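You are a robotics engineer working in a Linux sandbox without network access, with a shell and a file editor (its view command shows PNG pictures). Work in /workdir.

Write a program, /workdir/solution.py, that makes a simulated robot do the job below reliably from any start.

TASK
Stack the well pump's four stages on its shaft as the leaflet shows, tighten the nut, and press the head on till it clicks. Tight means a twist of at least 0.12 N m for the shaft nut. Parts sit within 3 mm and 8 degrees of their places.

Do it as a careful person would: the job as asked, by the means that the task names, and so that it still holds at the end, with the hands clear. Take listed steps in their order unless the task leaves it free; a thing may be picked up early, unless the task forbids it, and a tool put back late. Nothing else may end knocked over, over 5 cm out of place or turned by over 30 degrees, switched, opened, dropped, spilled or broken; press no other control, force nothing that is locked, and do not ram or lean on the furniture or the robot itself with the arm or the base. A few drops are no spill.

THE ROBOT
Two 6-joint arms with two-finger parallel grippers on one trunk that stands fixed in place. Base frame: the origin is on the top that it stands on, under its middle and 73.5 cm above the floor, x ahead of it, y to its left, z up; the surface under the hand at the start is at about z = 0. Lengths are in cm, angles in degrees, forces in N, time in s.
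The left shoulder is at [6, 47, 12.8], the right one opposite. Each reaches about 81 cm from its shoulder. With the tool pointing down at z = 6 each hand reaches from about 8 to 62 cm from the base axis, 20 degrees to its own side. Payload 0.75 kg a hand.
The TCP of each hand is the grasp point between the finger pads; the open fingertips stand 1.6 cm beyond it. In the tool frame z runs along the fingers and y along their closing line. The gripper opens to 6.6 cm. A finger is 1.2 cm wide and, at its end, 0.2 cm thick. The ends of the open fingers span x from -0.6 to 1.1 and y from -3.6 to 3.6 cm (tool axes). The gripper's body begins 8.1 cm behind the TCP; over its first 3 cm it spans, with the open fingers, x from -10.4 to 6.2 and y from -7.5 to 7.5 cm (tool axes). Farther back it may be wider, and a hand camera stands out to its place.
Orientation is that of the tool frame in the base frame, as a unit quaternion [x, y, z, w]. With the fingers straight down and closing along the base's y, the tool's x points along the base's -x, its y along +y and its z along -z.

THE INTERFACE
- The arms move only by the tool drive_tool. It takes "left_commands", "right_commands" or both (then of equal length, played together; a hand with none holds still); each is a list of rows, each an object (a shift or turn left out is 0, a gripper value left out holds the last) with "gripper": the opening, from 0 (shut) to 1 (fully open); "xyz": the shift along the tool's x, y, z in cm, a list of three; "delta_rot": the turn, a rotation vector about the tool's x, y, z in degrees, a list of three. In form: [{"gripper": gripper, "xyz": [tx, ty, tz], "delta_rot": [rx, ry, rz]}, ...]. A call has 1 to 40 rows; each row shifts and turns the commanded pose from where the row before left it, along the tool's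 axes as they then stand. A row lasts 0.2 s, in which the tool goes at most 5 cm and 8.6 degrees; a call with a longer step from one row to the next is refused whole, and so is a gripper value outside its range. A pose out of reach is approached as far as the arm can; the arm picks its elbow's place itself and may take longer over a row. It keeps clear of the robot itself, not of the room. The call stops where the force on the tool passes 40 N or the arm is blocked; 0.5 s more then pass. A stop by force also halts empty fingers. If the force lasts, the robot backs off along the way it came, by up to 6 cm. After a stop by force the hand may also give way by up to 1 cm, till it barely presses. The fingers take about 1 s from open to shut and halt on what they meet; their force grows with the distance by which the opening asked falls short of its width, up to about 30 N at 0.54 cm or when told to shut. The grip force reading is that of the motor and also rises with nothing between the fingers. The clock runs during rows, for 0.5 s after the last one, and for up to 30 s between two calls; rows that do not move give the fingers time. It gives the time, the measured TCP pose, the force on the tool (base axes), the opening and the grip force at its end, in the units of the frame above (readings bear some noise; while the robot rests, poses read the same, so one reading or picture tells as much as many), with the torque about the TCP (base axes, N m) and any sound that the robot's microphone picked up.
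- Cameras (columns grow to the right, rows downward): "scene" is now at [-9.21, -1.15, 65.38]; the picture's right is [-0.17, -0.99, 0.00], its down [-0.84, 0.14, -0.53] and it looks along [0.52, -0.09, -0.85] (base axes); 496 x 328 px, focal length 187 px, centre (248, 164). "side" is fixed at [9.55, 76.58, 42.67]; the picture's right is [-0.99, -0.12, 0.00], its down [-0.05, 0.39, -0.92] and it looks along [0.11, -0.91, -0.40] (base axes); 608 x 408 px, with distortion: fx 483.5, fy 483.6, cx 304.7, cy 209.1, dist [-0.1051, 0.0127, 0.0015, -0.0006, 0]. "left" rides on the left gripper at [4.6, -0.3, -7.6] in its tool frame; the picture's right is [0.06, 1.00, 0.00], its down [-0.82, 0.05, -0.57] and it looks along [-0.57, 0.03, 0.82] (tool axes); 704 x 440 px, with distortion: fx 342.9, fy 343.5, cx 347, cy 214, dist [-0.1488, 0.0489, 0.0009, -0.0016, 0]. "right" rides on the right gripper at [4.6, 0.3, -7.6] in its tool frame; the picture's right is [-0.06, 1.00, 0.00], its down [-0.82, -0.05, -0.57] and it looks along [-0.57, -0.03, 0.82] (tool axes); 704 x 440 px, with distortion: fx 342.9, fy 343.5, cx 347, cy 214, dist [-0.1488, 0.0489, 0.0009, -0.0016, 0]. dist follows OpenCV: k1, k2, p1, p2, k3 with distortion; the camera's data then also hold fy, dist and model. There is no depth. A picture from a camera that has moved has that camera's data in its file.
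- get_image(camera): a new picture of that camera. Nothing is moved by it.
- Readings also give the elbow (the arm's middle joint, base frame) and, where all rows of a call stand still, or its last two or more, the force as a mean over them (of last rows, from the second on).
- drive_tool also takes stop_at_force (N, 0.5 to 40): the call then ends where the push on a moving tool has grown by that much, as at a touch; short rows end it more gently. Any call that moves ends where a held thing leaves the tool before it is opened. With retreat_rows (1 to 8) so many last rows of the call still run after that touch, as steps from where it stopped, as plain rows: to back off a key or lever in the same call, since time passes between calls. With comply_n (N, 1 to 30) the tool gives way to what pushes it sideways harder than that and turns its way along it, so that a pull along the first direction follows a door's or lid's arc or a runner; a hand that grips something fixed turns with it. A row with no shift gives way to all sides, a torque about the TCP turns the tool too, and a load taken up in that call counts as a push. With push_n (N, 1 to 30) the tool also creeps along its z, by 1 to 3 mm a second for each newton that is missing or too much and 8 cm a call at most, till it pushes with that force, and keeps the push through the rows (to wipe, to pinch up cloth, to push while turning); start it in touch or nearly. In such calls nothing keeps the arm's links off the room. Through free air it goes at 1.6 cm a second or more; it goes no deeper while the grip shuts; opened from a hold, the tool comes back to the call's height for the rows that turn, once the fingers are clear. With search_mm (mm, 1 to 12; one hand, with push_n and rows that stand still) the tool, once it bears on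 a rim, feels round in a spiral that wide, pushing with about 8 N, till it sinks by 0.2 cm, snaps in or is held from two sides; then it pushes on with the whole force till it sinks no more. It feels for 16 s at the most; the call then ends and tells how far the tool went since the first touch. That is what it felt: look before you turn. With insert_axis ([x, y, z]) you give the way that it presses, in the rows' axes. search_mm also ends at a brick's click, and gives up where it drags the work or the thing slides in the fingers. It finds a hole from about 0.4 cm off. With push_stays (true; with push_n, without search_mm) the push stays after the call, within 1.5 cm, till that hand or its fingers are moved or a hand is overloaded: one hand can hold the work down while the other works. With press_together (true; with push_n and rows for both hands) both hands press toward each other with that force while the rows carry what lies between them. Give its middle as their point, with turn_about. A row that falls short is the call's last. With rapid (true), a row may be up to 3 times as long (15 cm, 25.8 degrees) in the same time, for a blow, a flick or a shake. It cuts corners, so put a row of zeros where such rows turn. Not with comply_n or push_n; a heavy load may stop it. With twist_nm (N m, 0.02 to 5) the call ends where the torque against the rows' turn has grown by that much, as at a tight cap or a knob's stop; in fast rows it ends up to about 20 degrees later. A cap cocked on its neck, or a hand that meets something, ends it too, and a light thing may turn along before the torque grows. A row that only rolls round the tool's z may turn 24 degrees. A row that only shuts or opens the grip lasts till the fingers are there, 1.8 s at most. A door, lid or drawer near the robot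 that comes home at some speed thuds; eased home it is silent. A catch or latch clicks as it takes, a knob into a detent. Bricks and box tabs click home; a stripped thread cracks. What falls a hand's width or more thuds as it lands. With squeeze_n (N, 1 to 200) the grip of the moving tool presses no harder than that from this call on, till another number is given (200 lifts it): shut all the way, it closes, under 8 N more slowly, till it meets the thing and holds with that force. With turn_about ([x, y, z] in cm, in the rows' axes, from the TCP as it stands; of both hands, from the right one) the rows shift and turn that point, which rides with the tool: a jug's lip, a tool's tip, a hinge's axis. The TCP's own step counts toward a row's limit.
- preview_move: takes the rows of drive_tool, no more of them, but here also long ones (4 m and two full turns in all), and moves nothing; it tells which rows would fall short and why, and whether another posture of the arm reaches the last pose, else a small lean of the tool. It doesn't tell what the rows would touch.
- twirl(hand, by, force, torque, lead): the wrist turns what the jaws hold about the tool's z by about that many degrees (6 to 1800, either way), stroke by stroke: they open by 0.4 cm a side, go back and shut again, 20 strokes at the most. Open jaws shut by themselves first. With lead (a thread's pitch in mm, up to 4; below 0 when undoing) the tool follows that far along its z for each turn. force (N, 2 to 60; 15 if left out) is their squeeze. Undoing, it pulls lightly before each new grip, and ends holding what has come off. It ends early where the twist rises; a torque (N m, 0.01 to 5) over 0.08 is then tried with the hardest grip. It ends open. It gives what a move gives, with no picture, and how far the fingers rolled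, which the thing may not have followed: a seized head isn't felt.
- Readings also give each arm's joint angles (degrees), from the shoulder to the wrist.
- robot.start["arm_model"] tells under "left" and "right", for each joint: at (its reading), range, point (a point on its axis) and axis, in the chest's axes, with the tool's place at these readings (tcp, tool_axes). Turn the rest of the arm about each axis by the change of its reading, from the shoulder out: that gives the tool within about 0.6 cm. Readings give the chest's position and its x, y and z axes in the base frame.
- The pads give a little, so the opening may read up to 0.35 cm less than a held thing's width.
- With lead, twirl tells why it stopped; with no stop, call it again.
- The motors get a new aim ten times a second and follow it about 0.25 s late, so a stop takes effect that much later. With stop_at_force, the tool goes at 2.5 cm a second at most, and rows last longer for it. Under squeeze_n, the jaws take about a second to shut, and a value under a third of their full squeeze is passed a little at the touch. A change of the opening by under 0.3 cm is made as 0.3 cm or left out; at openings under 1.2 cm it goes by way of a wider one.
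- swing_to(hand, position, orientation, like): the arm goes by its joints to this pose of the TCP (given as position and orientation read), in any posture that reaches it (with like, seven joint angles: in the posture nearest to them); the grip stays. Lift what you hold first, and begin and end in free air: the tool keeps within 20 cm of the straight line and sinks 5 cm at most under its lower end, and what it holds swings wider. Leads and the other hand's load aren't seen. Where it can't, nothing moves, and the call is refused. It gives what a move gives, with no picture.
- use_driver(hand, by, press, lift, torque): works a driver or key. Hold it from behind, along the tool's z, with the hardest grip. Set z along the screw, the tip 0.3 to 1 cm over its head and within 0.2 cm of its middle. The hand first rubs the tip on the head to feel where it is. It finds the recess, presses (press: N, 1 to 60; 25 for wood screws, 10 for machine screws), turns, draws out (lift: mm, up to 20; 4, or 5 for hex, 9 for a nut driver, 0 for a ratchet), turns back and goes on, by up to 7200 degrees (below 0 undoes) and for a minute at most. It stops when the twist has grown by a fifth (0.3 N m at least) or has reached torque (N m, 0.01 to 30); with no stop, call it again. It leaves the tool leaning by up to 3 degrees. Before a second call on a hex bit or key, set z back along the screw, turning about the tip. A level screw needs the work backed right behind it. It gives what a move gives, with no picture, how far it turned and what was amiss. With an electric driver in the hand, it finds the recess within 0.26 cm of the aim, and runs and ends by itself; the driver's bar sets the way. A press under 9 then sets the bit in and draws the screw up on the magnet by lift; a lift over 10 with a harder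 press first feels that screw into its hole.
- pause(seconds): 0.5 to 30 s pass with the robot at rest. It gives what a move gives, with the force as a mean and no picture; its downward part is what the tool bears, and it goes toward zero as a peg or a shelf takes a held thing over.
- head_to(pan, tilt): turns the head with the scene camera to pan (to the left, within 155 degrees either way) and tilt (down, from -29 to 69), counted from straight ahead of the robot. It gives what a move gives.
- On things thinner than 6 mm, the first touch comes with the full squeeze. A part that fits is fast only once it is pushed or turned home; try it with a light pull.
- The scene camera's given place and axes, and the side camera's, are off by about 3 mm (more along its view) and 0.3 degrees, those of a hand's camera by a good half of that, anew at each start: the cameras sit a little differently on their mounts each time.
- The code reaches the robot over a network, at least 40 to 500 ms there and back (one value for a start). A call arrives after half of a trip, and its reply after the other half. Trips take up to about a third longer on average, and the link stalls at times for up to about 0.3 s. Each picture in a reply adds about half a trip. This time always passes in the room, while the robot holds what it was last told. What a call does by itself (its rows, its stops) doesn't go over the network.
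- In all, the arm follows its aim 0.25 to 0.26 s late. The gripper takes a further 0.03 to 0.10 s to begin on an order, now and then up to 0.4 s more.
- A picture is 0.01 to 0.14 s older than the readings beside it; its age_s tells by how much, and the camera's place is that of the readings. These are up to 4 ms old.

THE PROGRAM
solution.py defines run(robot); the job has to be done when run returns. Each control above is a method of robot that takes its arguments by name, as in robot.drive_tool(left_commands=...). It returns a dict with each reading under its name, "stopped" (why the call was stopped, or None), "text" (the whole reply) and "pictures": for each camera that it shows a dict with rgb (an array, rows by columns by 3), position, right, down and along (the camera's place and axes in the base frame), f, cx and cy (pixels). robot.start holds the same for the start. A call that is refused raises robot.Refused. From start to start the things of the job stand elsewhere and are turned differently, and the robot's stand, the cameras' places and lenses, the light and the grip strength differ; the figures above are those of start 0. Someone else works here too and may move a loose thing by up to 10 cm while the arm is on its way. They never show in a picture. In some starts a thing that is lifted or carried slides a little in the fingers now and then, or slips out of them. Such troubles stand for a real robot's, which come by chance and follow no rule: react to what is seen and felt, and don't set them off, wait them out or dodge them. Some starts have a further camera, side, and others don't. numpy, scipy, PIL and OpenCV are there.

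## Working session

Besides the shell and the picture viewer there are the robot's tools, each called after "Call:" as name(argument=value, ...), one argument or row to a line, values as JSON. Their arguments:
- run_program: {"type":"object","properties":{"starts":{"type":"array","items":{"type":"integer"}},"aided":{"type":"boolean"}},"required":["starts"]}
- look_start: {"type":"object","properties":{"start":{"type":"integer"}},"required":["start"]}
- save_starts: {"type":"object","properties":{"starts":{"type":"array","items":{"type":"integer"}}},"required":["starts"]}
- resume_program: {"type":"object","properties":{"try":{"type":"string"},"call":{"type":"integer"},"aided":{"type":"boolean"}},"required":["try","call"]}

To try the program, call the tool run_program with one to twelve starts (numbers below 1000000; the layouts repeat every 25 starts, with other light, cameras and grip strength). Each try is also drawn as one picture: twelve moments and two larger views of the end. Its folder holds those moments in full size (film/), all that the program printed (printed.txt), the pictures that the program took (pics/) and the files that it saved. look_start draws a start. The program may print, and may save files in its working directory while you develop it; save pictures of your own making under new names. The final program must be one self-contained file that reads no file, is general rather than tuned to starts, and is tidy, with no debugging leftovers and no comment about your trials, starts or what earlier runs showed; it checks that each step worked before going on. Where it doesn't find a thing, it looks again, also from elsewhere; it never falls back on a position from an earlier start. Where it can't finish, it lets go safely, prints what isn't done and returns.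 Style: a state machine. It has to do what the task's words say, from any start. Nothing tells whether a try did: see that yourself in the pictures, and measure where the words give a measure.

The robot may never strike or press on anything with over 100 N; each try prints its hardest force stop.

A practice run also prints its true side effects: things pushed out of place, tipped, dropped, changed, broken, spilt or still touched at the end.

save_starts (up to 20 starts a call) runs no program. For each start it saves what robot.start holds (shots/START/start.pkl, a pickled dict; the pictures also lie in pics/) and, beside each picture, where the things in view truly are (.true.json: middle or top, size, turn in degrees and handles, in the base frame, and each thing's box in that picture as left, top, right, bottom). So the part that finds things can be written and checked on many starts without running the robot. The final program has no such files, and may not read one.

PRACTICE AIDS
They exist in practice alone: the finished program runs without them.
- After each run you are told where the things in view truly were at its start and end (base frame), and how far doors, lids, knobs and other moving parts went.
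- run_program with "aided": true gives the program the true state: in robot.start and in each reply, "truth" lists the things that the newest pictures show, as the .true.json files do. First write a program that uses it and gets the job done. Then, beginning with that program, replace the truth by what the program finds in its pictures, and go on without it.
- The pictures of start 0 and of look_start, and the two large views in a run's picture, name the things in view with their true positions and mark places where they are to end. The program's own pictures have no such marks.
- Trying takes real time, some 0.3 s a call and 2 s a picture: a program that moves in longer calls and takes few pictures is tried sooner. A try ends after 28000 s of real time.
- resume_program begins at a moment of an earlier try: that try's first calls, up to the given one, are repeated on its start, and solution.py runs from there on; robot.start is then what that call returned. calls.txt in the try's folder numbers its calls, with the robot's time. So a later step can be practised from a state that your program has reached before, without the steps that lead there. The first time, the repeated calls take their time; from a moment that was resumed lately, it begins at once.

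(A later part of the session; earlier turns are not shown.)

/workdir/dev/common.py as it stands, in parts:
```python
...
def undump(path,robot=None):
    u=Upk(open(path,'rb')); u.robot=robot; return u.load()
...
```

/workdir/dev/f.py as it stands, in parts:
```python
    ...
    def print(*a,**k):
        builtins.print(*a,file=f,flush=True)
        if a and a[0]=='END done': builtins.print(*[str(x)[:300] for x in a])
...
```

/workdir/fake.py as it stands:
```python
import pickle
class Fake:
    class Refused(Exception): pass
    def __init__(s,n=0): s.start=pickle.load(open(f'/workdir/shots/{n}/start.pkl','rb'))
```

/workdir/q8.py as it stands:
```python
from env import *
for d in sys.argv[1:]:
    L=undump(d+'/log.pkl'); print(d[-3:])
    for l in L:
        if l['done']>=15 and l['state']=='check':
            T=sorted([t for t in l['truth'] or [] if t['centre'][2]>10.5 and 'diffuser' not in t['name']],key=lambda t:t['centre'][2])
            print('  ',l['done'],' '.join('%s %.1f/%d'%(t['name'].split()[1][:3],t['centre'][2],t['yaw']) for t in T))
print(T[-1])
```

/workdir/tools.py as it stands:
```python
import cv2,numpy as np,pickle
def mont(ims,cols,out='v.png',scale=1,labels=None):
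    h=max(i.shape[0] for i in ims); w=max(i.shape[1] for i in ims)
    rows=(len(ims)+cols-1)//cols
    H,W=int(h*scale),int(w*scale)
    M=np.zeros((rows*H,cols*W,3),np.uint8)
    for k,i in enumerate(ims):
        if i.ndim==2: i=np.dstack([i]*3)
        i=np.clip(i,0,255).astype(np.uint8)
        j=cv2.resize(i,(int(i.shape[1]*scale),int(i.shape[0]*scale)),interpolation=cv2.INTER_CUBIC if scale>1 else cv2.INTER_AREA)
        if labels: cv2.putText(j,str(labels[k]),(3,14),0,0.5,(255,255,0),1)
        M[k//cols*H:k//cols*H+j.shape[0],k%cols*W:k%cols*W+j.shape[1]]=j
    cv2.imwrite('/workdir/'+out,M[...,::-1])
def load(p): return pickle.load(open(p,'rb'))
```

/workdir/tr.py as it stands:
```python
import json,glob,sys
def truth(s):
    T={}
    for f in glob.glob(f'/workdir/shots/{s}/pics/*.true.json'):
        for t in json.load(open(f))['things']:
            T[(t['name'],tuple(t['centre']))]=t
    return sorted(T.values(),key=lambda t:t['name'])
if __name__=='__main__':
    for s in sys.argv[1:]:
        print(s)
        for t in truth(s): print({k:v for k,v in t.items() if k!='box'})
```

```bash
cd /workdir && python3 q8.py runs/023_start{0,4,6,7,10} runs/024_start{111,114,123,110,122} 2>&1 | cut -c1-150 | awk '!s[$0]++'; for s in 0 4 6 7 10; do echo -n "$s: "; grep -A200 "tighten 15" runs/023_start$s/printed.txt | grep "  roll" | sed 's/.*q5 \(\S*\) .*/\1/' | tr '\n' ' '; echo; done
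```

```text
rt0
   15 imp 11.0/-91 spa 12.2/-130 imp 13.4/-89 spa 14.6/51 bus 16.0/-107 spi 16.0/5 was 16.9/-151 nut 18.5/-45
   15 imp 11.0/-92 spa 12.2/-131 imp 13.4/-93 spa 14.6/44 bus 16.0/-117 spi 16.0/4 was 16.8/-165 nut 17.7/-58
   16 imp 11.0/-92 spa 12.2/-131 imp 13.4/-93 spa 14.6/44 bus 16.0/-117 spi 16.1/4 was 16.8/-165 nut 17.7/-58
rt4
   15 imp 11.0/-90 spa 12.2/-104 imp 13.4/-90 spa 14.6/-94 bus 16.0/-2 spi 16.0/173 was 16.9/-116 nut 18.5/90
   15 imp 11.0/-93 spa 12.2/-106 imp 13.4/-95 spa 14.6/-102 bus 16.0/-12 spi 16.0/171 was 16.8/-130 nut 17.7/79
   16 imp 11.0/-92 spa 12.2/-106 imp 13.4/-94 spa 14.6/-100 bus 16.0/-11 spi 16.1/170 was 16.8/-129 nut 17.7/79
rt6
   15 imp 11.0/-91 spa 12.2/125 imp 13.4/-90 spa 14.6/-84 bus 16.0/-24 spi 16.0/-81 was 16.9/-127 nut 18.5/-147
   15 imp 11.0/-98 spa 12.2/115 imp 13.4/-103 spa 14.6/-101 bus 16.0/-44 spi 16.0/-83 was 16.8/-152 nut 17.7/176
   16 imp 11.0/-97 spa 12.2/117 imp 13.4/-100 spa 14.6/-99 bus 16.0/-43 spi 16.0/-84 was 16.8/-151 nut 17.7/176
rt7
   15 imp 11.0/-91 spa 12.2/161 imp 13.4/-89 spa 14.6/-32 bus 16.0/-136 spi 16.0/24 was 16.9/-130 nut 18.5/31
   15 imp 11.1/-92 spa 12.3/160 imp 13.5/-90 spa 14.6/-33 bus 16.0/-137 spi 16.0/24 was 16.9/-131 nut 17.8/-134
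   16 imp 11.1/-92 spa 12.3/160 imp 13.5/-90 spa 14.6/-33 bus 16.0/-137 spi 16.0/24 was 16.9/-131 nut 17.8/-134
t10
   15 imp 11.0/-90 spa 12.2/-130 imp 13.4/-90 spa 14.6/10 bus 16.0/76 spi 16.0/19 was 16.9/-128 nut 18.5/152
   15 imp 11.0/-103 spa 12.2/-148 imp 13.4/-112 spa 14.6/-18 bus 16.0/42 spi 16.0/11 was 16.8/-170 nut 17.7/-146
   16 imp 11.0/-101 spa 12.2/-144 imp 13.4/-106 spa 14.6/-14 bus 16.0/44 spi 16.1/12 was 16.8/-169 nut 17.7/-145
111
   15 imp 11.0/-92 spa 12.2/16 imp 13.4/-90 spa 14.6/-179 bus 16.0/-38 spi 16.0/161 was 16.9/-128 nut 18.5/-29
   15 imp 11.1/-92 spa 12.3/16 imp 13.5/-91 spa 14.6/-180 bus 16.0/-38 spi 16.0/160 was 16.9/-129 nut 17.8/130
   15 imp 11.1/-93 spa 12.3/14 imp 13.5/-93 spa 14.6/177 bus 16.0/-42 spi 16.0/160 was 16.9/-133 nut 17.8/119
   16 imp 11.1/-93 spa 12.3/14 imp 13.5/-93 spa 14.6/177 bus 16.0/-42 spi 16.0/161 was 16.9/-134 nut 17.8/119
114
   15 imp 11.0/-90 spa 12.2/-141 imp 13.4/-88 spa 14.6/-58 bus 16.0/-118 spi 16.0/132 was 16.9/-91 nut 18.5/-45
   15 imp 11.1/-90 spa 12.3/-142 imp 13.5/-88 spa 14.6/-58 bus 16.0/-118 spi 16.0/132 was 16.9/-91 nut 17.8/-160
   15 imp 11.1/-91 spa 12.3/-143 imp 13.5/-90 spa 14.6/-60 bus 16.0/-121 spi 16.0/132 was 16.9/-95 nut 17.8/-174
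   16 imp 11.1/-91 spa 12.3/-143 imp 13.5/-90 spa 14.6/-60 bus 16.0/-121 spi 16.0/130 was 16.9/-95 nut 17.8/-174
123
   15 imp 11.0/-89 imp 13.4/-95 spa 14.6/-152 bus 16.0/45 spi 16.0/-179 was 16.9/-150 nut 18.5/71
   15 imp 11.1/-89 imp 13.5/-95 spa 14.6/-152 bus 16.0/44 spi 16.0/-179 was 16.9/-150 nut 17.8/-27
   15 imp 11.1/-89 imp 13.5/-95 spa 14.6/-153 bus 16.0/43 spi 16.0/-179 was 16.9/-153 nut 17.8/-38
   16 imp 11.1/-89 imp 13.5/-95 spa 14.6/-153 bus 16.0/43 spi 16.0/-180 was 16.9/-153 nut 17.8/-38 hea 18.9/-90
110
   15 imp 11.0/-93 spa 12.2/-142 imp 13.4/-89 spa 14.6/105 bus 16.0/75 spi 16.0/20 was 16.9/-128 nut 18.5/150
   15 imp 11.0/-94 spa 12.2/-144 imp 13.4/-92 spa 14.6/101 bus 16.0/70 spi 16.0/20 was 16.8/-133 nut 17.7/23
   15 imp 11.0/-99 spa 12.2/-154 imp 13.4/-106 spa 14.6/81 bus 15.9/44 spi 16.0/20 was 16.8/-165 nut 17.7/-30
   16 imp 11.0/-97 spa 12.2/-150 imp 13.4/-100 spa 14.6/85 bus 15.9/47 spi 16.1/20 was 16.8/-164 nut 17.7/-30
   16 imp 11.0/-96 spa 12.2/-149 imp 13.4/-98 spa 14.6/86 bus 15.9/48 spi 16.1/20 was 16.8/-164 nut 17.7/-30
122
   15 imp 11.0/-90 spa 12.2/102 imp 13.4/-90 spa 14.6/-179 bus 16.0/-162 spi 16.0/-80 was 16.9/-93 nut 18.5/-104
   15 imp 11.0/-91 spa 12.2/100 imp 13.4/-93 spa 14.6/176 bus 16.0/-167 spi 16.0/-80 was 16.8/-100 nut 17.7/-95
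   15 imp 11.0/-93 spa 12.2/96 imp 13.4/-100 spa 14.6/166 bus 16.0/180 spi 16.1/-81 was 16.8/-117 nut 17.7/-139
   16 imp 11.0/-93 spa 12.2/97 imp 13.4/-99 spa 14.6/167 bus 16.0/-180 spi 16.0/-81 was 16.8/-116 nut 17.7/-139
{'name': 'shaft nut', 'centre': [35.3, -14.9, 17.7], 'size': [1.5, 1.7, 1.6], 'yaw': -139.0, 'tilt': 0, 'foot_top_z': [16.9, 18.5]}
0: 127 127 126 126 126 126 126 126 106 -101 
4: 116 116 116 116 117 116 116 117 104 -111 
6: 123 123 123 123 123 123 123 123 123 -108 -79 
7: 110 110 110 110 110 110 110 110 -77 -136 
10: 113 113 113 113 113 113 113 113 113 113 -122 -69 
```

```bash
cd /workdir && cat > q9.py <<'E'
from env import *
for d in sys.argv[1:]:
    L=undump(d+'/log.pkl')
    l=[l for l in L if l['done']==15 and l['state']=='check'][0]
    T=sorted([t for t in l['truth'] or [] if t['centre'][2]>5],key=lambda t:t['centre'][2])
    print(d[-3:],l['side'][0],' '.join('%s%s'%(t['name'].split()[1][:2],t['tilt']) for t in T),'| nut',T[-1]['centre'],'was',T[-2]['centre'], set(k for t in T for k in t)-{'name','centre','size','yaw','tilt','foot_top_z'})
E
echo A; python3 q9.py runs/024_start{103,111,114,120,123} runs/023_start7; echo B; python3 q9.py runs/024_start{101,107,109,110,116,122} runs/023_start{0,4,6,10}; for s in 103 120 101 116; do grep -A12 "tighten 15" runs/024_start$s/log.txt | grep "  roll" | cut -c10-70 | tr '\n' '|' | sed 's/  */ /g'; echo; done
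```

```text
A
103 r im0 di0 sp0 im0 di0 sp0 im0 di0 sp0 im0 di0 sp0 bu0 sp0 wa0 nu0 | nut [35.3, -9.9, 18.5] was [35.3, -9.8, 16.9] set()
111 r im0 di0 sp0 im0 di0 sp0 im0 di0 sp0 im0 di0 sp0 bu0 sp0 wa0 nu0 | nut [35.2, 0.0, 18.5] was [35.3, 0.0, 16.9] set()
114 r im0 di0 sp0 im0 di0 sp0 im0 di0 sp0 im0 di0 sp180 bu180 sp0 wa0 nu0 | nut [35.3, -14.9, 18.5] was [35.4, -14.8, 16.9] set()
120 r im0 di0 sp0 im0 di0 sp0 im0 di0 sp0 im0 di0 sp0 bu0 sp0 wa0 nu0 | nut [35.3, -9.9, 18.5] was [35.3, -9.9, 16.9] set()
123 r im0 di0 sp0 im0 di0 sp0 im0 di0 im0 di0 sp0 bu0 sp0 wa0 nu180 | nut [35.2, -10.0, 18.5] was [35.3, -10.0, 16.9] set()
rt7 r im0 di0 sp0 im0 di0 sp0 im0 di0 sp0 im0 di0 sp0 bu0 sp0 wa0 nu0 | nut [35.2, -9.9, 18.5] was [35.2, -10.0, 16.9] set()
B
101 r im0 di0 sp0 im0 di0 sp0 im0 di0 sp0 im0 di0 bu180 sp0 wa0 nu0 | nut [35.2, -10.0, 18.5] was [35.2, -10.0, 16.9] set()
107 r im0 di0 sp0 im0 di0 sp0 im0 di0 sp0 im0 di0 sp0 bu0 sp0 wa0 nu0 | nut [35.3, -9.9, 18.5] was [35.3, -9.8, 16.9] set()
109 r im0 di0 sp0 im0 di0 sp0 im0 di0 sp0 im0 di0 sp180 bu0 sp0 wa0 nu0 | nut [35.2, -9.9, 18.5] was [35.2, -10.0, 16.9] set()
110 r im0 di0 sp0 im0 di0 sp0 im0 di0 sp0 im0 di0 sp0 bu0 sp0 wa0 nu0 | nut [35.2, 0.0, 18.5] was [35.3, 0.0, 16.9] set()
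116 r im0 di0 sp0 im0 di0 sp0 im0 di0 sp180 im0 di0 sp0 bu0 sp0 wa0 nu0 | nut [35.3, -4.9, 18.5] was [35.3, -4.8, 16.9] set()
122 r im0 di0 sp0 im0 di0 sp0 im0 di0 sp0 im0 di0 sp0 bu0 sp0 wa0 nu0 | nut [35.3, -14.9, 18.5] was [35.3, -14.9, 16.9] set()
rt0 r im0 di0 sp0 im0 di0 sp0 im0 di0 sp0 im0 di0 sp0 bu0 sp0 wa0 nu0 | nut [35.3, -10.0, 18.5] was [35.3, -10.0, 16.9] set()
rt4 r im0 di0 sp0 im0 di0 sp0 im0 di0 sp0 im0 di0 sp0 bu0 sp0 wa0 nu0 | nut [35.2, 0.0, 18.5] was [35.2, 0.0, 16.9] set()
rt6 l im0 di0 sp0 im0 di0 sp0 im0 di0 sp0 im0 di0 sp0 bu0 sp0 wa0 nu0 | nut [35.2, 5.0, 18.5] was [35.3, 5.0, 16.9] set()
t10 r im0 di0 sp0 im0 di0 sp0 im0 di0 sp0 im0 di0 sp0 bu0 sp0 wa0 nu0 | nut [35.2, 0.0, 18.5] was [35.2, 0.0, 16.9] set()
[-0.08 -0.01 17.98] q5 126 1.44 9.9 [-0.02, 0.05, 0.02]|[-0.06 -0.07 18.08] q5 125 1.44 12.2 [-0.03, 0.05, 0.02]|[-0.08 -0.06 17.98] q5 125 1.44 9.6 [-0.15, 0.08, 0.0]|[-0.05 -0.08 17.83] q5 126 1.44 9.5 [-0.07, 0.14, -0.02]|[-0.04 -0.02 17.75] q5 125 1.44 9.2 [-0.03, 0.15, 0.01]|[-0.05 -0.1 17.67] q5 125 1.44 11.9 [0.06, 0.01, 0.04]|[-0.06 -0.03 17.63] q5 126 1.44 9.8 [-0.02, 0.11, 0.0]|[-0.05 -0.06 17.59] q5 126 1.44 9.7 [-0.04, 0.01, 0.01]|[-0.13 -0.68 17.65] q5 -20 1.41 10.1 [0.11, -0.05, -0.03]|
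[-0.08 -0.02 18.04] q5 130 1.44 12.6 [-0.03, 0.09, 0.0]|[-0.09 0.09 18.18] q5 129 1.44 11.7 [-0.05, 0.13, -0.03]|[-0.06 -0.01 17.81] q5 129 1.44 12.3 [-0.05, 0.04, 0.0]|[-0.06 -0.03 17.73] q5 129 1.44 12.4 [-0.06, 0.08, 0.01]|[-0.07 0.06 17.67] q5 129 1.44 12.0 [-0.03, 0.11, 0.03]|[-0.07 -0.01 17.6 ] q5 129 1.44 12.6 [0.04, 0.05, 0.04]|[-0.06 -0.03 17.6 ] q5 130 1.44 11.8 [-0.01, 0.07, 0.02]|[-0.06 -0.02 17.46] q5 129 1.44 11.8 [-0.03, 0.1, 0.01]|[ 0.05 -0.25 17.47] q5 -57 1.48 14.0 [0.13, -0.08, 0.06]|
[-0. -0.12 18.06] q5 126 1.48 9.8 [-0.02, 0.0, 0.01]|[-0.01 -0.13 18.14] q5 126 1.44 11.7 [0.05, 0.0, 0.0]|[ 0.02 -0.13 18.01] q5 126 1.44 9.7 [0.0, -0.09, -0.01]|[ 0. -0.14 17.88] q5 126 1.44 12.0 [0.06, -0.04, 0.03]|[ 0.01 -0.11 17.75] q5 126 1.48 9.3 [-0.06, 0.12, 0.02]|[-0.02 -0.06 17.69] q5 126 1.44 12.5 [-0.01, 0.08, 0.02]|[-0.03 -0.02 17.61] q5 126 1.48 9.6 [0.04, -0.06, 0.04]|[ 0.02 -0.12 17.7 ] q5 126 1.44 12.0 [-0.02, -0.06, 0.0]|[-0.01 0. 17.63] q5 126 1.48 10.4 [-0.16, 0.07, 0.1]|[ 0.33 -0.24 17.64] q5 -104 1.44 11.5 [-0.12, 0.09, 0.06]|
[-0.03 0. 17.98] q5 115 1.45 7.8 [0.05, -0.06, 0.04]|[-0.03 0.01 18.19] q5 115 1.45 9.6 [0.0, 0.07, -0.02]|[ 0.01 -0.04 17.74] q5 115 1.45 10.5 [0.1, -0.07, 0.03]|[-0.06 0.03 17.75] q5 115 1.47 7.4 [0.05, -0.02, -0.02]|[-0.04 0.03 17.68] q5 116 1.45 10.2 [0.14, -0.06, 0.02]|[-0.03 -0.01 17.73] q5 115 1.45 10.0 [0.03, 0.0, 0.01]|[-0.02 -0.01 17.48] q5 115 1.45 10.2 [-0.05, 0.04, 0.0]|[-0.09 0.12 17.38] q5 116 1.45 9.8 [-0.06, 0.08, 0.02]|[-0.08 0.07 17.75] q5 115 1.5 11.1 [-0.11, 0.08, 0.1]|[ 0.36 -0.05 17.55] q5 -112 1.45 11.7 [0.1, -0.12, 0.0]|
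```

```bash
cd /workdir && ls && wc -l src/* && cat build.sh && cat src/10_basics* src/30_arm*
```

```text
an3.py
an3_1.pkl
an3_4.pkl
an3_6.pkl
an4.py
ba0.pkl
ba0.py
ba1.pkl
ba1.py
ba2.py
ba3.py
build.sh
chk.py
cov.py
cov2.py
d1.txt
d2.txt
dbg.py
det0.py
det1.py
det2.py
det3.py
dev
dry.py
ds.pkl
ds.py
e1.py
e2.py
e3.py
e4.py
e5.py
e6.py
ed.py
env.py
ev.pkl
ev.py
ev2.py
ev3.pkl
ev3.py
fake.py
fing.py
fing2.py
fr.py
fr2.py
g1.py
g2.py
g3.py
g4.py
kin.py
lf.py
m_scene.png
m_side.png
ortho.py
pics
q1.py
q2.py
q3.py
q4.py
q5.pkl
q5.py
q6.py
q7.py
q8.py
q9.py
res.sh
runs
shots
solution.py
src
src_023
src_024
start0
sv.py
t1.py
t2.py
t_cal.py
t_plan.py
tools.py
tr.py
v.png
v2.png
vis0.py
  170 src/10_basics.py
  117 src/20_view.py
  310 src/30_arm.py
  213 src/40_pump.py
  175 src/50_parts.py
  176 src/60_room.py
  152 src/70_search.py
  551 src/80_job.py
 1864 total
#!/bin/bash
cd /workdir; cat src/*.py "$@" > solution.py; python3 -c "import ast;ast.parse(open('solution.py').read())"; wc -l solution.py
"""Builds the four-stage well pump: stacks the parts, tightens the nut, presses the head on.

Lengths are in cm and angles in radians unless a name says otherwise.  The world frame is the
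base frame as tied to the pump: each arm is calibrated against the pump with its own camera.
"""
from contextlib import suppress
from dataclasses import dataclass, field, replace
from functools import lru_cache

import cv2
import numpy as np
from scipy.spatial.transform import Rotation

DEG = np.pi / 180
UP = np.array([0.0, 0.0, 1.0])


class Trouble(Exception):
    """A step did not work."""


class Stopped(Trouble):
    """The robot ended a move early."""


# ---------------------------------------------------------------- geometry

def vec(*values):
    return np.array(values, float)


def unit(v):
    return v / np.maximum(np.linalg.norm(v, axis=-1, keepdims=True), 1e-12)


def dist(a, b):
    return float(np.linalg.norm(np.subtract(a, b)))


def wrap(angle, period=2 * np.pi):
    return (angle + period / 2) % period - period / 2


def rot_x(a):
    return np.array([[1, 0, 0], [0, np.cos(a), -np.sin(a)], [0, np.sin(a), np.cos(a)]])


def rot_y(a):
    return np.array([[np.cos(a), 0, np.sin(a)], [0, 1, 0], [-np.sin(a), 0, np.cos(a)]])


def rot_z(a):
    return np.array([[np.cos(a), -np.sin(a), 0], [np.sin(a), np.cos(a), 0], [0, 0, 1]])


def rot(v):
    return cv2.Rodrigues(np.asarray(v, float))[0]


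def rot_vector(R):
    return Rotation.from_matrix(R).as_rotvec()


def turn_onto(a, b):
    """The least rotation that takes direction a to direction b."""
    axis = np.cross(a, b)
    return rot(unit(axis) * np.arctan2(np.linalg.norm(axis), a @ b))


def heading_of(v):
    return float(np.arctan2(v[1], v[0]))


def hand_axes(heading, tilt):
    """Tool axes with the fingers pointing down and leaning by `tilt` toward `heading`."""
    return rot_z(heading) @ rot_y(np.pi - tilt)


@dataclass
class Pose:
    p: np.ndarray
    R: np.ndarray = field(default_factory=lambda: np.eye(3))

    def __mul__(self, other):
        return Pose(self.p + self.R @ other.p, self.R @ other.R)

    def __call__(self, points):
        return np.asarray(points, float) @ self.R.T + self.p

    @property
    def inverse(self):
        return Pose(-self.R.T @ self.p, self.R.T)

    @property
    def axis(self):
        return self.R[:, 2]

    def shifted(self, by):
        return Pose(self.p + by, self.R)

    def nudged(self, x):
        """Shifted by x[:3] and turned by x[3:6], both in the axes of the outer frame."""
        return Pose(self.p + x[:3], rot(x[3:6]) @ self.R)

    def offset_from(self, other):
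        return np.r_[self.p - other.p, rot_vector(self.R @ other.R.T)]


def jacobian(function, x, step=1e-5):
    y = function(x)
    return y, np.stack([(function(x + step * e) - y) / step for e in np.eye(len(x))], -1)


def level_shifts(reach, step):
    """Horizontal shifts on a grid within a circle."""
    steps = step * np.arange(-int(reach / step), int(reach / step) + 1)
    shifts = np.stack(np.meshgrid(steps, steps, [0]), -1).reshape(-1, 3)
    return shifts[np.linalg.norm(shifts, axis=1) <= reach]


# Outlines are arrays [n, 2, 3]: a point on an edge and a second one just along that edge.

def arc(radius, z, count=36, middle=0.0, span=2 * np.pi, centre=(0, 0)):
    a = middle + span * ((np.arange(count) + 0.5) / count - 0.5)
    a = np.stack([a, a + 0.01], 1)
    return np.stack([centre[0] + radius * np.cos(a), centre[1] + radius * np.sin(a), z + 0 * a], -1)


def line(a, b, count=12):
    t = (np.arange(count) + 0.5) / count
    return np.asarray(a, float) + np.stack([t, t + 1e-3], 1)[..., None] * np.subtract(b, a)


def hexagon(flats, z, count=6):
    """A hexagon with a corner on the x axis; the ends of its sides are left out."""
    c = [rot_z(k * 60 * DEG) @ vec(flats / np.sqrt(3), 0, z) for k in range(7)]
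    return np.concatenate([line(0.9 * a + 0.1 * b, 0.1 * a + 0.9 * b, count) for a, b in zip(c, c[1:])])


def flanks(radius, low, high, eye, count=8):
    """The two straight sides of a cylinder round the z axis, as seen from `eye`."""
    spread = np.arccos(min(radius / max(np.hypot(*eye[:2]), 1e-6), 1))
    feet = [rot_z(heading_of(eye) + s * spread) @ vec(radius, 0, 0) for s in (-1, 1)]
    return np.concatenate([line(f + low * UP, f + high * UP, count) for f in feet])


def cylinder(radius, low, high, centre=(0, 0)):
    """Points round the two ends of an upright cylinder."""
    return np.concatenate([arc(radius, z, 16, centre=centre)[:, 0] for z in (low, high)])


def unhidden(edges, eye, cylinders):
    """An outline without what some cylinders (radius, low, high) round the z axis hide from `eye`."""
    for shape in cylinders:
        edges = edges[~behind_cylinder(edges[:, 0], eye, *shape)]
    return edges


def behind_cylinder(points, eye, radius, low, high):
    """Which points a cylinder round the z axis hides from `eye`."""
    ray = eye - points
    a = np.maximum((ray[:, :2] ** 2).sum(1), 1e-9)
    b = (ray[:, :2] * points[:, :2]).sum(1) / a
    root = b * b - ((points[:, :2] ** 2).sum(1) - radius ** 2) / a
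    half = np.sqrt(np.maximum(root, 0))
    caps = (vec(low, high)[:, None] - points[:, 2]) / np.where(np.abs(ray[:, 2]) < 1e-6, 1e-6, ray[:, 2])
    enter = np.maximum(np.maximum(-b - half, caps.min(0)), 0.01)
    return (root > 0) & (enter < np.minimum(np.minimum(-b + half, caps.max(0)), 1))


# ---------------------------------------------------------------- arms

UPPER_ARM, FOREARM, HAND = 30.585, 30.0, 19.97
UPPER_ARM_LEAN = 11.227 * DEG
STRETCH = 59.7                  # farthest that the wrist is taken from the shoulder
JAW = 6.6                       # widest opening
PAD = vec(0.31, 0, 1.6)         # the point between the fingertips, in the tool frame
TOOL_IN_WRIST = np.array([[0.0, 0, 1], [0, 1, 0], [-1, 0, 0]])
STIFFNESS = vec(43, 265, 227, 10.4, 37, 10.4)       # of the joints, N m per radian
LIMITS = DEG * np.array([[-170, -95, 12, -160, 10, -165], [170, 66, 162, 160, 121, 165]])
# A finger in the tool frame, y counted from its inner face: the two corners of its end,
# a point up its far edge and two points on its outer contour.
FINGER = np.array([[0.757, 0, 1.6], [-0.138, 0, 1.6], [-1.789, 0.458, -2.899],
                   [0.853, 0.276, 1.495], [1.561, 1.753, -2.0]])
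CAMERA_IN_TOOL = {"left": Pose(vec(4.65, -0.30, -7.62), rot(DEG * vec(-28.1, -26.42, 83.6))),
                  "right": Pose(vec(4.61, 0.31, -7.58), rot(DEG * vec(-26.9, -28.5, 90.2)))}
# Expected size of an arm's errors: joint zeros, shift of the arm, shift and turn of its camera.
ERROR_SPREAD = np.r_[DEG * vec(2, 0.5, 0.5, 3, 3, 3), [1.2] * 3, [0.16] * 3, [0.16 * DEG] * 3]


def finger_points(opening, side):
    return (FINGER + vec(0, opening / 2, 0)) * vec(1, side, 1)


class Arm:
    """Kinematics, calibration and motion of one arm.

    Joint vectors are the motors' angles, signed alike for both arms; poses are true poses.
    """

    def __init__(self, robot, side):
        self.robot, self.side = robot, side
        model = robot.start["arm_model"][side]
        self.sign = np.sign(model["axis"][0][2])
        self.shoulder = np.add(model["point"][1], robot.start["chest position"]).round(1)
        self.errors = np.zeros(len(ERROR_SPREAD))
        self.sightings = []
        self.finger_fit = None
        self.heard = ""                     # sounds since they were last cleared
        self.read(robot.start)
        self.aim = self.joints.copy()       # where the motors are told to be
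        self.target = self.joints.copy()    # where the last move was meant to end
        self.bias = np.zeros(6)             # learnt correction of the aim's lead

    # -- kinematics

    def chain(self, q):
        """Elbow, wrist and tool pose of an arm without errors."""
        base = rot_z(q[0])
        elbow = self.shoulder + base @ rot_y(q[1] + UPPER_ARM_LEAN) @ (UPPER_ARM * UP)
        fore = base @ rot_y(q[1] + q[2] - np.pi / 2)
        wrist = elbow + FOREARM * fore[:, 0]
        R = fore @ rot_x(q[3]) @ rot_y(q[4]) @ rot_x(q[5]) @ TOOL_IN_WRIST
        return elbow, wrist, Pose(wrist + HAND * R[:, 2], R)

    def tool_at(self, q, errors=None):
        errors = self.errors if errors is None else errors
        return self.chain(q + errors[:6])[2].shifted(errors[6:9])

    def camera_mount(self, errors=None):
        return CAMERA_IN_TOOL[self.side].nudged((self.errors if errors is None else errors)[9:])

    def camera_at(self, q, errors=None):
        return self.tool_at(q, errors) * self.camera_mount(errors)

    def solve(self, pose, spare=0.0):
        """Joints that bring the tool to a pose, or None."""
        wrist = pose.p - self.errors[6:9] - HAND * pose.axis - self.shoulder
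        reach = np.linalg.norm(wrist)
        if not 14 < reach < STRETCH - spare or np.hypot(*wrist[:2]) < 10:
            return None
        lean = np.arctan2(np.hypot(*wrist[:2]), wrist[2])
        inner = np.arccos((reach ** 2 + UPPER_ARM ** 2 - FOREARM ** 2) / (2 * reach * UPPER_ARM))
        bend = np.arccos((reach ** 2 - UPPER_ARM ** 2 - FOREARM ** 2) / (2 * UPPER_ARM * FOREARM))
        q = [heading_of(wrist), lean - inner - UPPER_ARM_LEAN, bend + UPPER_ARM_LEAN]
        M = (rot_z(q[0]) @ rot_y(q[1] + q[2] - np.pi / 2)).T @ pose.R @ TOOL_IN_WRIST.T
        q += [np.arctan2(M[1, 0], -M[2, 0]), np.arccos(np.clip(M[0, 0], -1, 1)), np.arctan2(M[0, 1], M[0, 2])]
        q = np.array(q) - self.errors[:6]
        return q if np.all((LIMITS[0] < q) & (q < LIMITS[1])) else None

    def raised(self, q, height):
        """The same posture with the tool up at a height: lifted straight, or else from the shoulder."""
        tool = self.tool_at(q)
        rise = max(height - tool.p[2], 0)
        lifted = self.solve(tool.shifted(rise * UP))
        return lifted if lifted is not None else q - vec(0, rise / dist(tool.p[:2], self.shoulder[:2]), 0, 0, 0, 0)

    def bearing(self, point):
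        return heading_of(np.subtract(point[:2], self.shoulder[:2]))

    @property
    def tool(self):
        return self.tool_at(self.joints)

    # -- readings

    def read(self, reply):
        """Takes in a reply; the finer pose reading sharpens the rounded joint angles."""
        self.reply = reply
        q = DEG * np.array(reply[self.side + "_joint angles"])[[0, 1, 3, 4, 5, 6]]
        q[[0, 3, 5]] *= self.sign
        told = Pose(np.array(reply[self.side + "_position"], float),
                    Rotation.from_quat(reply[self.side + "_orientation"]).as_matrix())
        scale = np.r_[[0.008] * 3, [0.0007] * 3]
        miss, J = jacobian(lambda z: self.chain(z)[2].offset_from(told) / scale, q)
        self.joints = q - np.linalg.solve(J.T @ J + np.eye(6) / 0.0006 ** 2, J.T @ miss)
        self.opening = reply[self.side + "_gripper_width"]
        self.twist = -np.dot(reply[self.side + "_moment"], told.axis)      # against a right-hand roll, N m
        self.heard += str(reply.get("heard") or "")
        return reply

    @property
    def clicked(self):
        return "snap" in self.heard or "click" in self.heard

    def look(self):
        """A picture from the hand's camera with the fingers masked out."""
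        reply = self.robot.get_image(camera=self.side)
        if self.side + "_position" in reply:
            self.read(reply)
        view = View(reply["pictures"][self.side], self.camera_at(self.joints))
        view.joints, view.opening = self.joints.copy(), self.opening
        if self.finger_fit:
            self.mask_fingers(view)
        return view

    def mask_fingers(self, view):
        height, width = view.open.shape
        for side in (-1, 1):
            near, far, up, tip, back = finger_points(view.opening, side)
            contour = np.r_[np.linspace(back, tip, 6), [near], np.linspace(far, far + 1.4 * (up - far), 8)]
            pixels = view.pixels(self.camera_mount().inverse(contour))
            rim = width * (0.5 + side)
            shape = np.r_[[[rim, pixels[0, 1]]], pixels, [[pixels[-1, 0], height], [rim, height]]].round()
            cv2.fillPoly(view.open, [shape.astype(np.int32)], 0)
            cv2.polylines(view.open, [shape.astype(np.int32)], True, 0, 7)
        if view.opening < 4.5:
            view.open[int(0.8 * height):] = 0

    # -- calibration

    def find_fingers(self, view):
        """Measures where the camera sits on the hand from the edges of the fingers."""
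        edges = []
        for side in (-1, 1):
            near, far, up, tip, back = finger_points(view.opening, side)
            for a, b, count in ((near, far, 12), (far, up, 20), (tip, back, 16)):
                edges.append(line(a + 0.15 * unit(b - a), b - 0.1 * unit(b - a), count))
        edges, mount = np.concatenate(edges), CAMERA_IN_TOOL[self.side]
        steps = np.linspace(-0.5, 0.5, 11)
        shifts = np.stack(np.meshgrid(steps, steps, steps), -1).reshape(-1, 3)
        best = shifts[np.argmax(view.match(mount.inverse(edges - shifts[:, None, None]), 2.5, 0.1))]
        fit = view.fit(lambda x: mount.nudged(x).inverse(edges), np.r_[best, 0, 0, 0], ERROR_SPREAD[9:],
                       (6, 4, 3, 2, 2), faint=0.03)
        if fit.support > 0.7:
            self.finger_fit = fit
            self.errors[9:] = fit.x
            view.pose = self.camera_at(view.joints)
            self.mask_fingers(view)

    def learn(self, view, camera, information):
        """Adds a measured camera pose and fits the arm's errors to all measured so far."""
        own_error = np.diag(np.r_[[0.025] * 3, [0.04 * DEG] * 3] ** 2)
        weight = np.linalg.inv(np.linalg.inv(information + 1e-4 * np.eye(6)) + own_error)
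        self.sightings = self.sightings[:10] + self.sightings[10:][-9:] + [(view.joints, camera, weight)]
        for _ in range(3):
            H, b = np.diag(ERROR_SPREAD ** -2), -self.errors / ERROR_SPREAD ** 2
            H[9:, 9:] += self.finger_fit.information
            b[9:] += self.finger_fit.information @ (self.finger_fit.x - self.errors[9:])
            terms = [(*jacobian(lambda e: self.camera_at(q, e).offset_from(seen), self.errors), w)
                     for q, seen, w in self.sightings]
            step = np.zeros(len(b))
            for limit in (1e9, 100, 30):
                trust = [1 / (1 + (m + J @ step) @ w @ (m + J @ step) / limit) for m, J, w in terms]
                step = np.linalg.solve(H + sum(t * J.T @ w @ J for t, (m, J, w) in zip(trust, terms)),
                                       b - sum(t * J.T @ w @ m for t, (m, J, w) in zip(trust, terms)))
            self.errors = self.errors + step
            if np.abs(step / ERROR_SPREAD).max() < 0.2:
                break

    # -- motion

    def lead(self, q, way):
        """By how much the aim has to lead the joints: against gravity and, going `way`, friction."""
        reach = dist(self.chain(q)[2].p[:2], self.shoulder[:2])
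        sag = vec(0, -0.0195 * reach, -0.45, 0, 0, 0)
        friction = vec(0.12, 0.011 * reach, 0.25, 0.1, 0.08, 0.08)
        return DEG * (sag + way * friction) + self.bias

    def drive(self, aims, jaws=None, **options):
        """Plays joint aims, one a row.  `jaws` is one opening in cm, or one for each row."""
        jaws = jaws if np.ndim(jaws) else [jaws] * len(aims)
        for first in range(0, len(aims), 40):
            rows, last = [], self.chain(self.aim)[2]
            for aim, opening in zip(aims[first:first + 40], jaws[first:first + 40]):
                pose = self.chain(aim)[2]
                step = last.inverse * pose
                rows.append({"xyz": step.p.round(5).tolist(),
                             "delta_rot": (rot_vector(step.R) / DEG).round(5).tolist()})
                if opening is not None:
                    rows[-1]["gripper"] = float(np.clip(opening / JAW, 0, 1))
                last = pose
            self.read(self.robot.drive_tool(**{self.side + "_commands": rows}, **options))
            self.aim = aim.copy()
            if self.reply["stopped"]:
                why = self.reply["stopped"]
                self.rest()
                raise Stopped(f"the {self.side} arm was stopped: {why}")
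        return self.reply

    def rest(self):
        """Sets the aim to where the arm is, so that both sides agree on it again."""
        aim = self.joints + self.lead(self.joints, 0)
        pose = self.chain(aim)[2]
        try:
            self.read(self.robot.swing_to(hand=self.side, position=pose.p.tolist(),
                                          orientation=Rotation.from_matrix(pose.R).as_quat().tolist()))
            self.aim = aim
        except self.robot.Refused:
            self.aim = self.joints.copy()

    def rows_along(self, aims, pace):
        """Row-sized steps through joint aims, easing in and out; pace 1 is the fastest."""
        fine = np.concatenate([np.linspace(a, b, 9)[1:] for a, b in zip([self.aim] + aims, aims)])
        fine = np.r_[[self.aim], fine]
        poses = [self.chain(q)[2] for q in fine]
        moves = np.array([b.offset_from(a) for a, b in zip(poses, poses[1:])])
        cost = np.max([np.linalg.norm(moves[:, :3], axis=1) / 4.2, np.linalg.norm(moves[:, 3:], axis=1) / (7.6 * DEG),
                       np.abs(np.diff(fine, axis=0)).max(1) / (11 * DEG)], 0) / pace
        along = np.r_[0, np.cumsum(cost + 1e-9)]
        speeds = np.ones(int(along[-1]) + 1)
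        if along[-1] > 1:
            speeds = np.r_[0.4, speeds, 0.5, 0.15]
        marks = np.cumsum(speeds) / speeds.sum() * along[-1]
        return list(np.stack([np.interp(marks, along, column) for column in fine.T], 1))

    def follow(self, path, pace=1.0, jaws=None, still=1, **options):
        """Moves through joint waypoints."""
        aims, way, last = [], np.zeros(6), self.joints
        for q in path:
            moving = np.abs(q - last) > 0.04 * DEG
            way, last = np.where(moving, np.sign(q - last), way), np.where(moving, q, last)
            aims.append(q + self.lead(q, way))
        self.target = path[-1]
        rows = self.rows_along(aims, pace)
        return self.drive(rows + [rows[-1]] * still, jaws, **options)

    def straight(self, start, goal, spacing=0.7):
        """Joint waypoints along a straight move."""
        move = goal.offset_from(start)
        count = int(np.linalg.norm(move[:3]) / spacing + np.linalg.norm(move[3:]) / (6 * DEG)) + 1
        return self.through([start.nudged(move * (k + 1) / count) for k in range(count)])

    def through(self, poses):
        path = [self.solve(pose, spare=-0.6) for pose in poses]
        if any(q is None for q in path):
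            raise Trouble(f"a pose is out of the {self.side} arm's reach")
        return path

    def glide(self, *poses, pace=0.3, **options):
        """Moves in straight lines through poses."""
        path = [q for a, b in zip((self.tool,) + poses, poses) for q in self.straight(a, b)]
        return self.follow(path, pace, **options)

    def trim(self):
        """Learns from the last move, made in free air, what lead the joints need."""
        miss = self.target - self.joints
        if np.abs(miss).max() > 4 * DEG:
            self.bias[:] = 0
            self.rest()
            raise Trouble(f"the {self.side} arm did not get where it was sent")
        self.bias = np.clip(self.bias + 0.5 * miss, -2 * DEG, 2 * DEG)

    def settle(self, goal, point, across, height=0.15, tries=8):
        """Corrects the arm till a point of the tool is within `across` and `height` of its goal."""
        def miss(q):
            tool = self.tool_at(q)
            return np.r_[(tool(point) - goal(point)) / vec(across, across, height),
                         rot_vector(tool.R @ goal.R.T) / (1.2 * DEG)]
        for _ in range(tries):
            error, J = jacobian(miss, self.joints)
            if max(np.hypot(*error[:2]), abs(error[2]), np.linalg.norm(error[3:])) < 1:
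                return True
            step = -np.linalg.solve(J.T @ J + np.diag((DEG * vec(1, 1, 1, 4, 4, 4)) ** -2), J.T @ error)
            self.follow([self.joints + step], 0.5)
            self.trim()
        return False

    def push(self, q, point, force):
        """From the posture q, leans on what a point of the tool touches with a force (N, world axes)."""
        _, J = jacobian(lambda z: self.tool_at(z)(point), q)
        give = J.T @ force / 100 / STIFFNESS
        rows = self.rows_along([q + self.lead(q, np.sign(give)) + give], 0.15)
        return self.drive(rows + [rows[-1]] * 3)

    def roll(self, angle, pace, jaws, twist=None):
        """Sets the jaws, then rolls the hand about its own axis; False if a twist (N m) ends that early."""
        rolls = np.linspace(0, angle, int(abs(angle) / (pace * 23 * DEG)) + 2)
        try:
            self.drive([self.aim + vec(0, 0, 0, 0, 0, a) for a in rolls], jaws, **({"twist_nm": twist} if twist else {}))
        except Stopped as stop:
            if "torque" not in str(stop):
                raise
            return False
        return True

    def set_jaws(self, opening, still=0, **options):
        return self.drive([self.aim] * (1 + still), opening, **options)
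```

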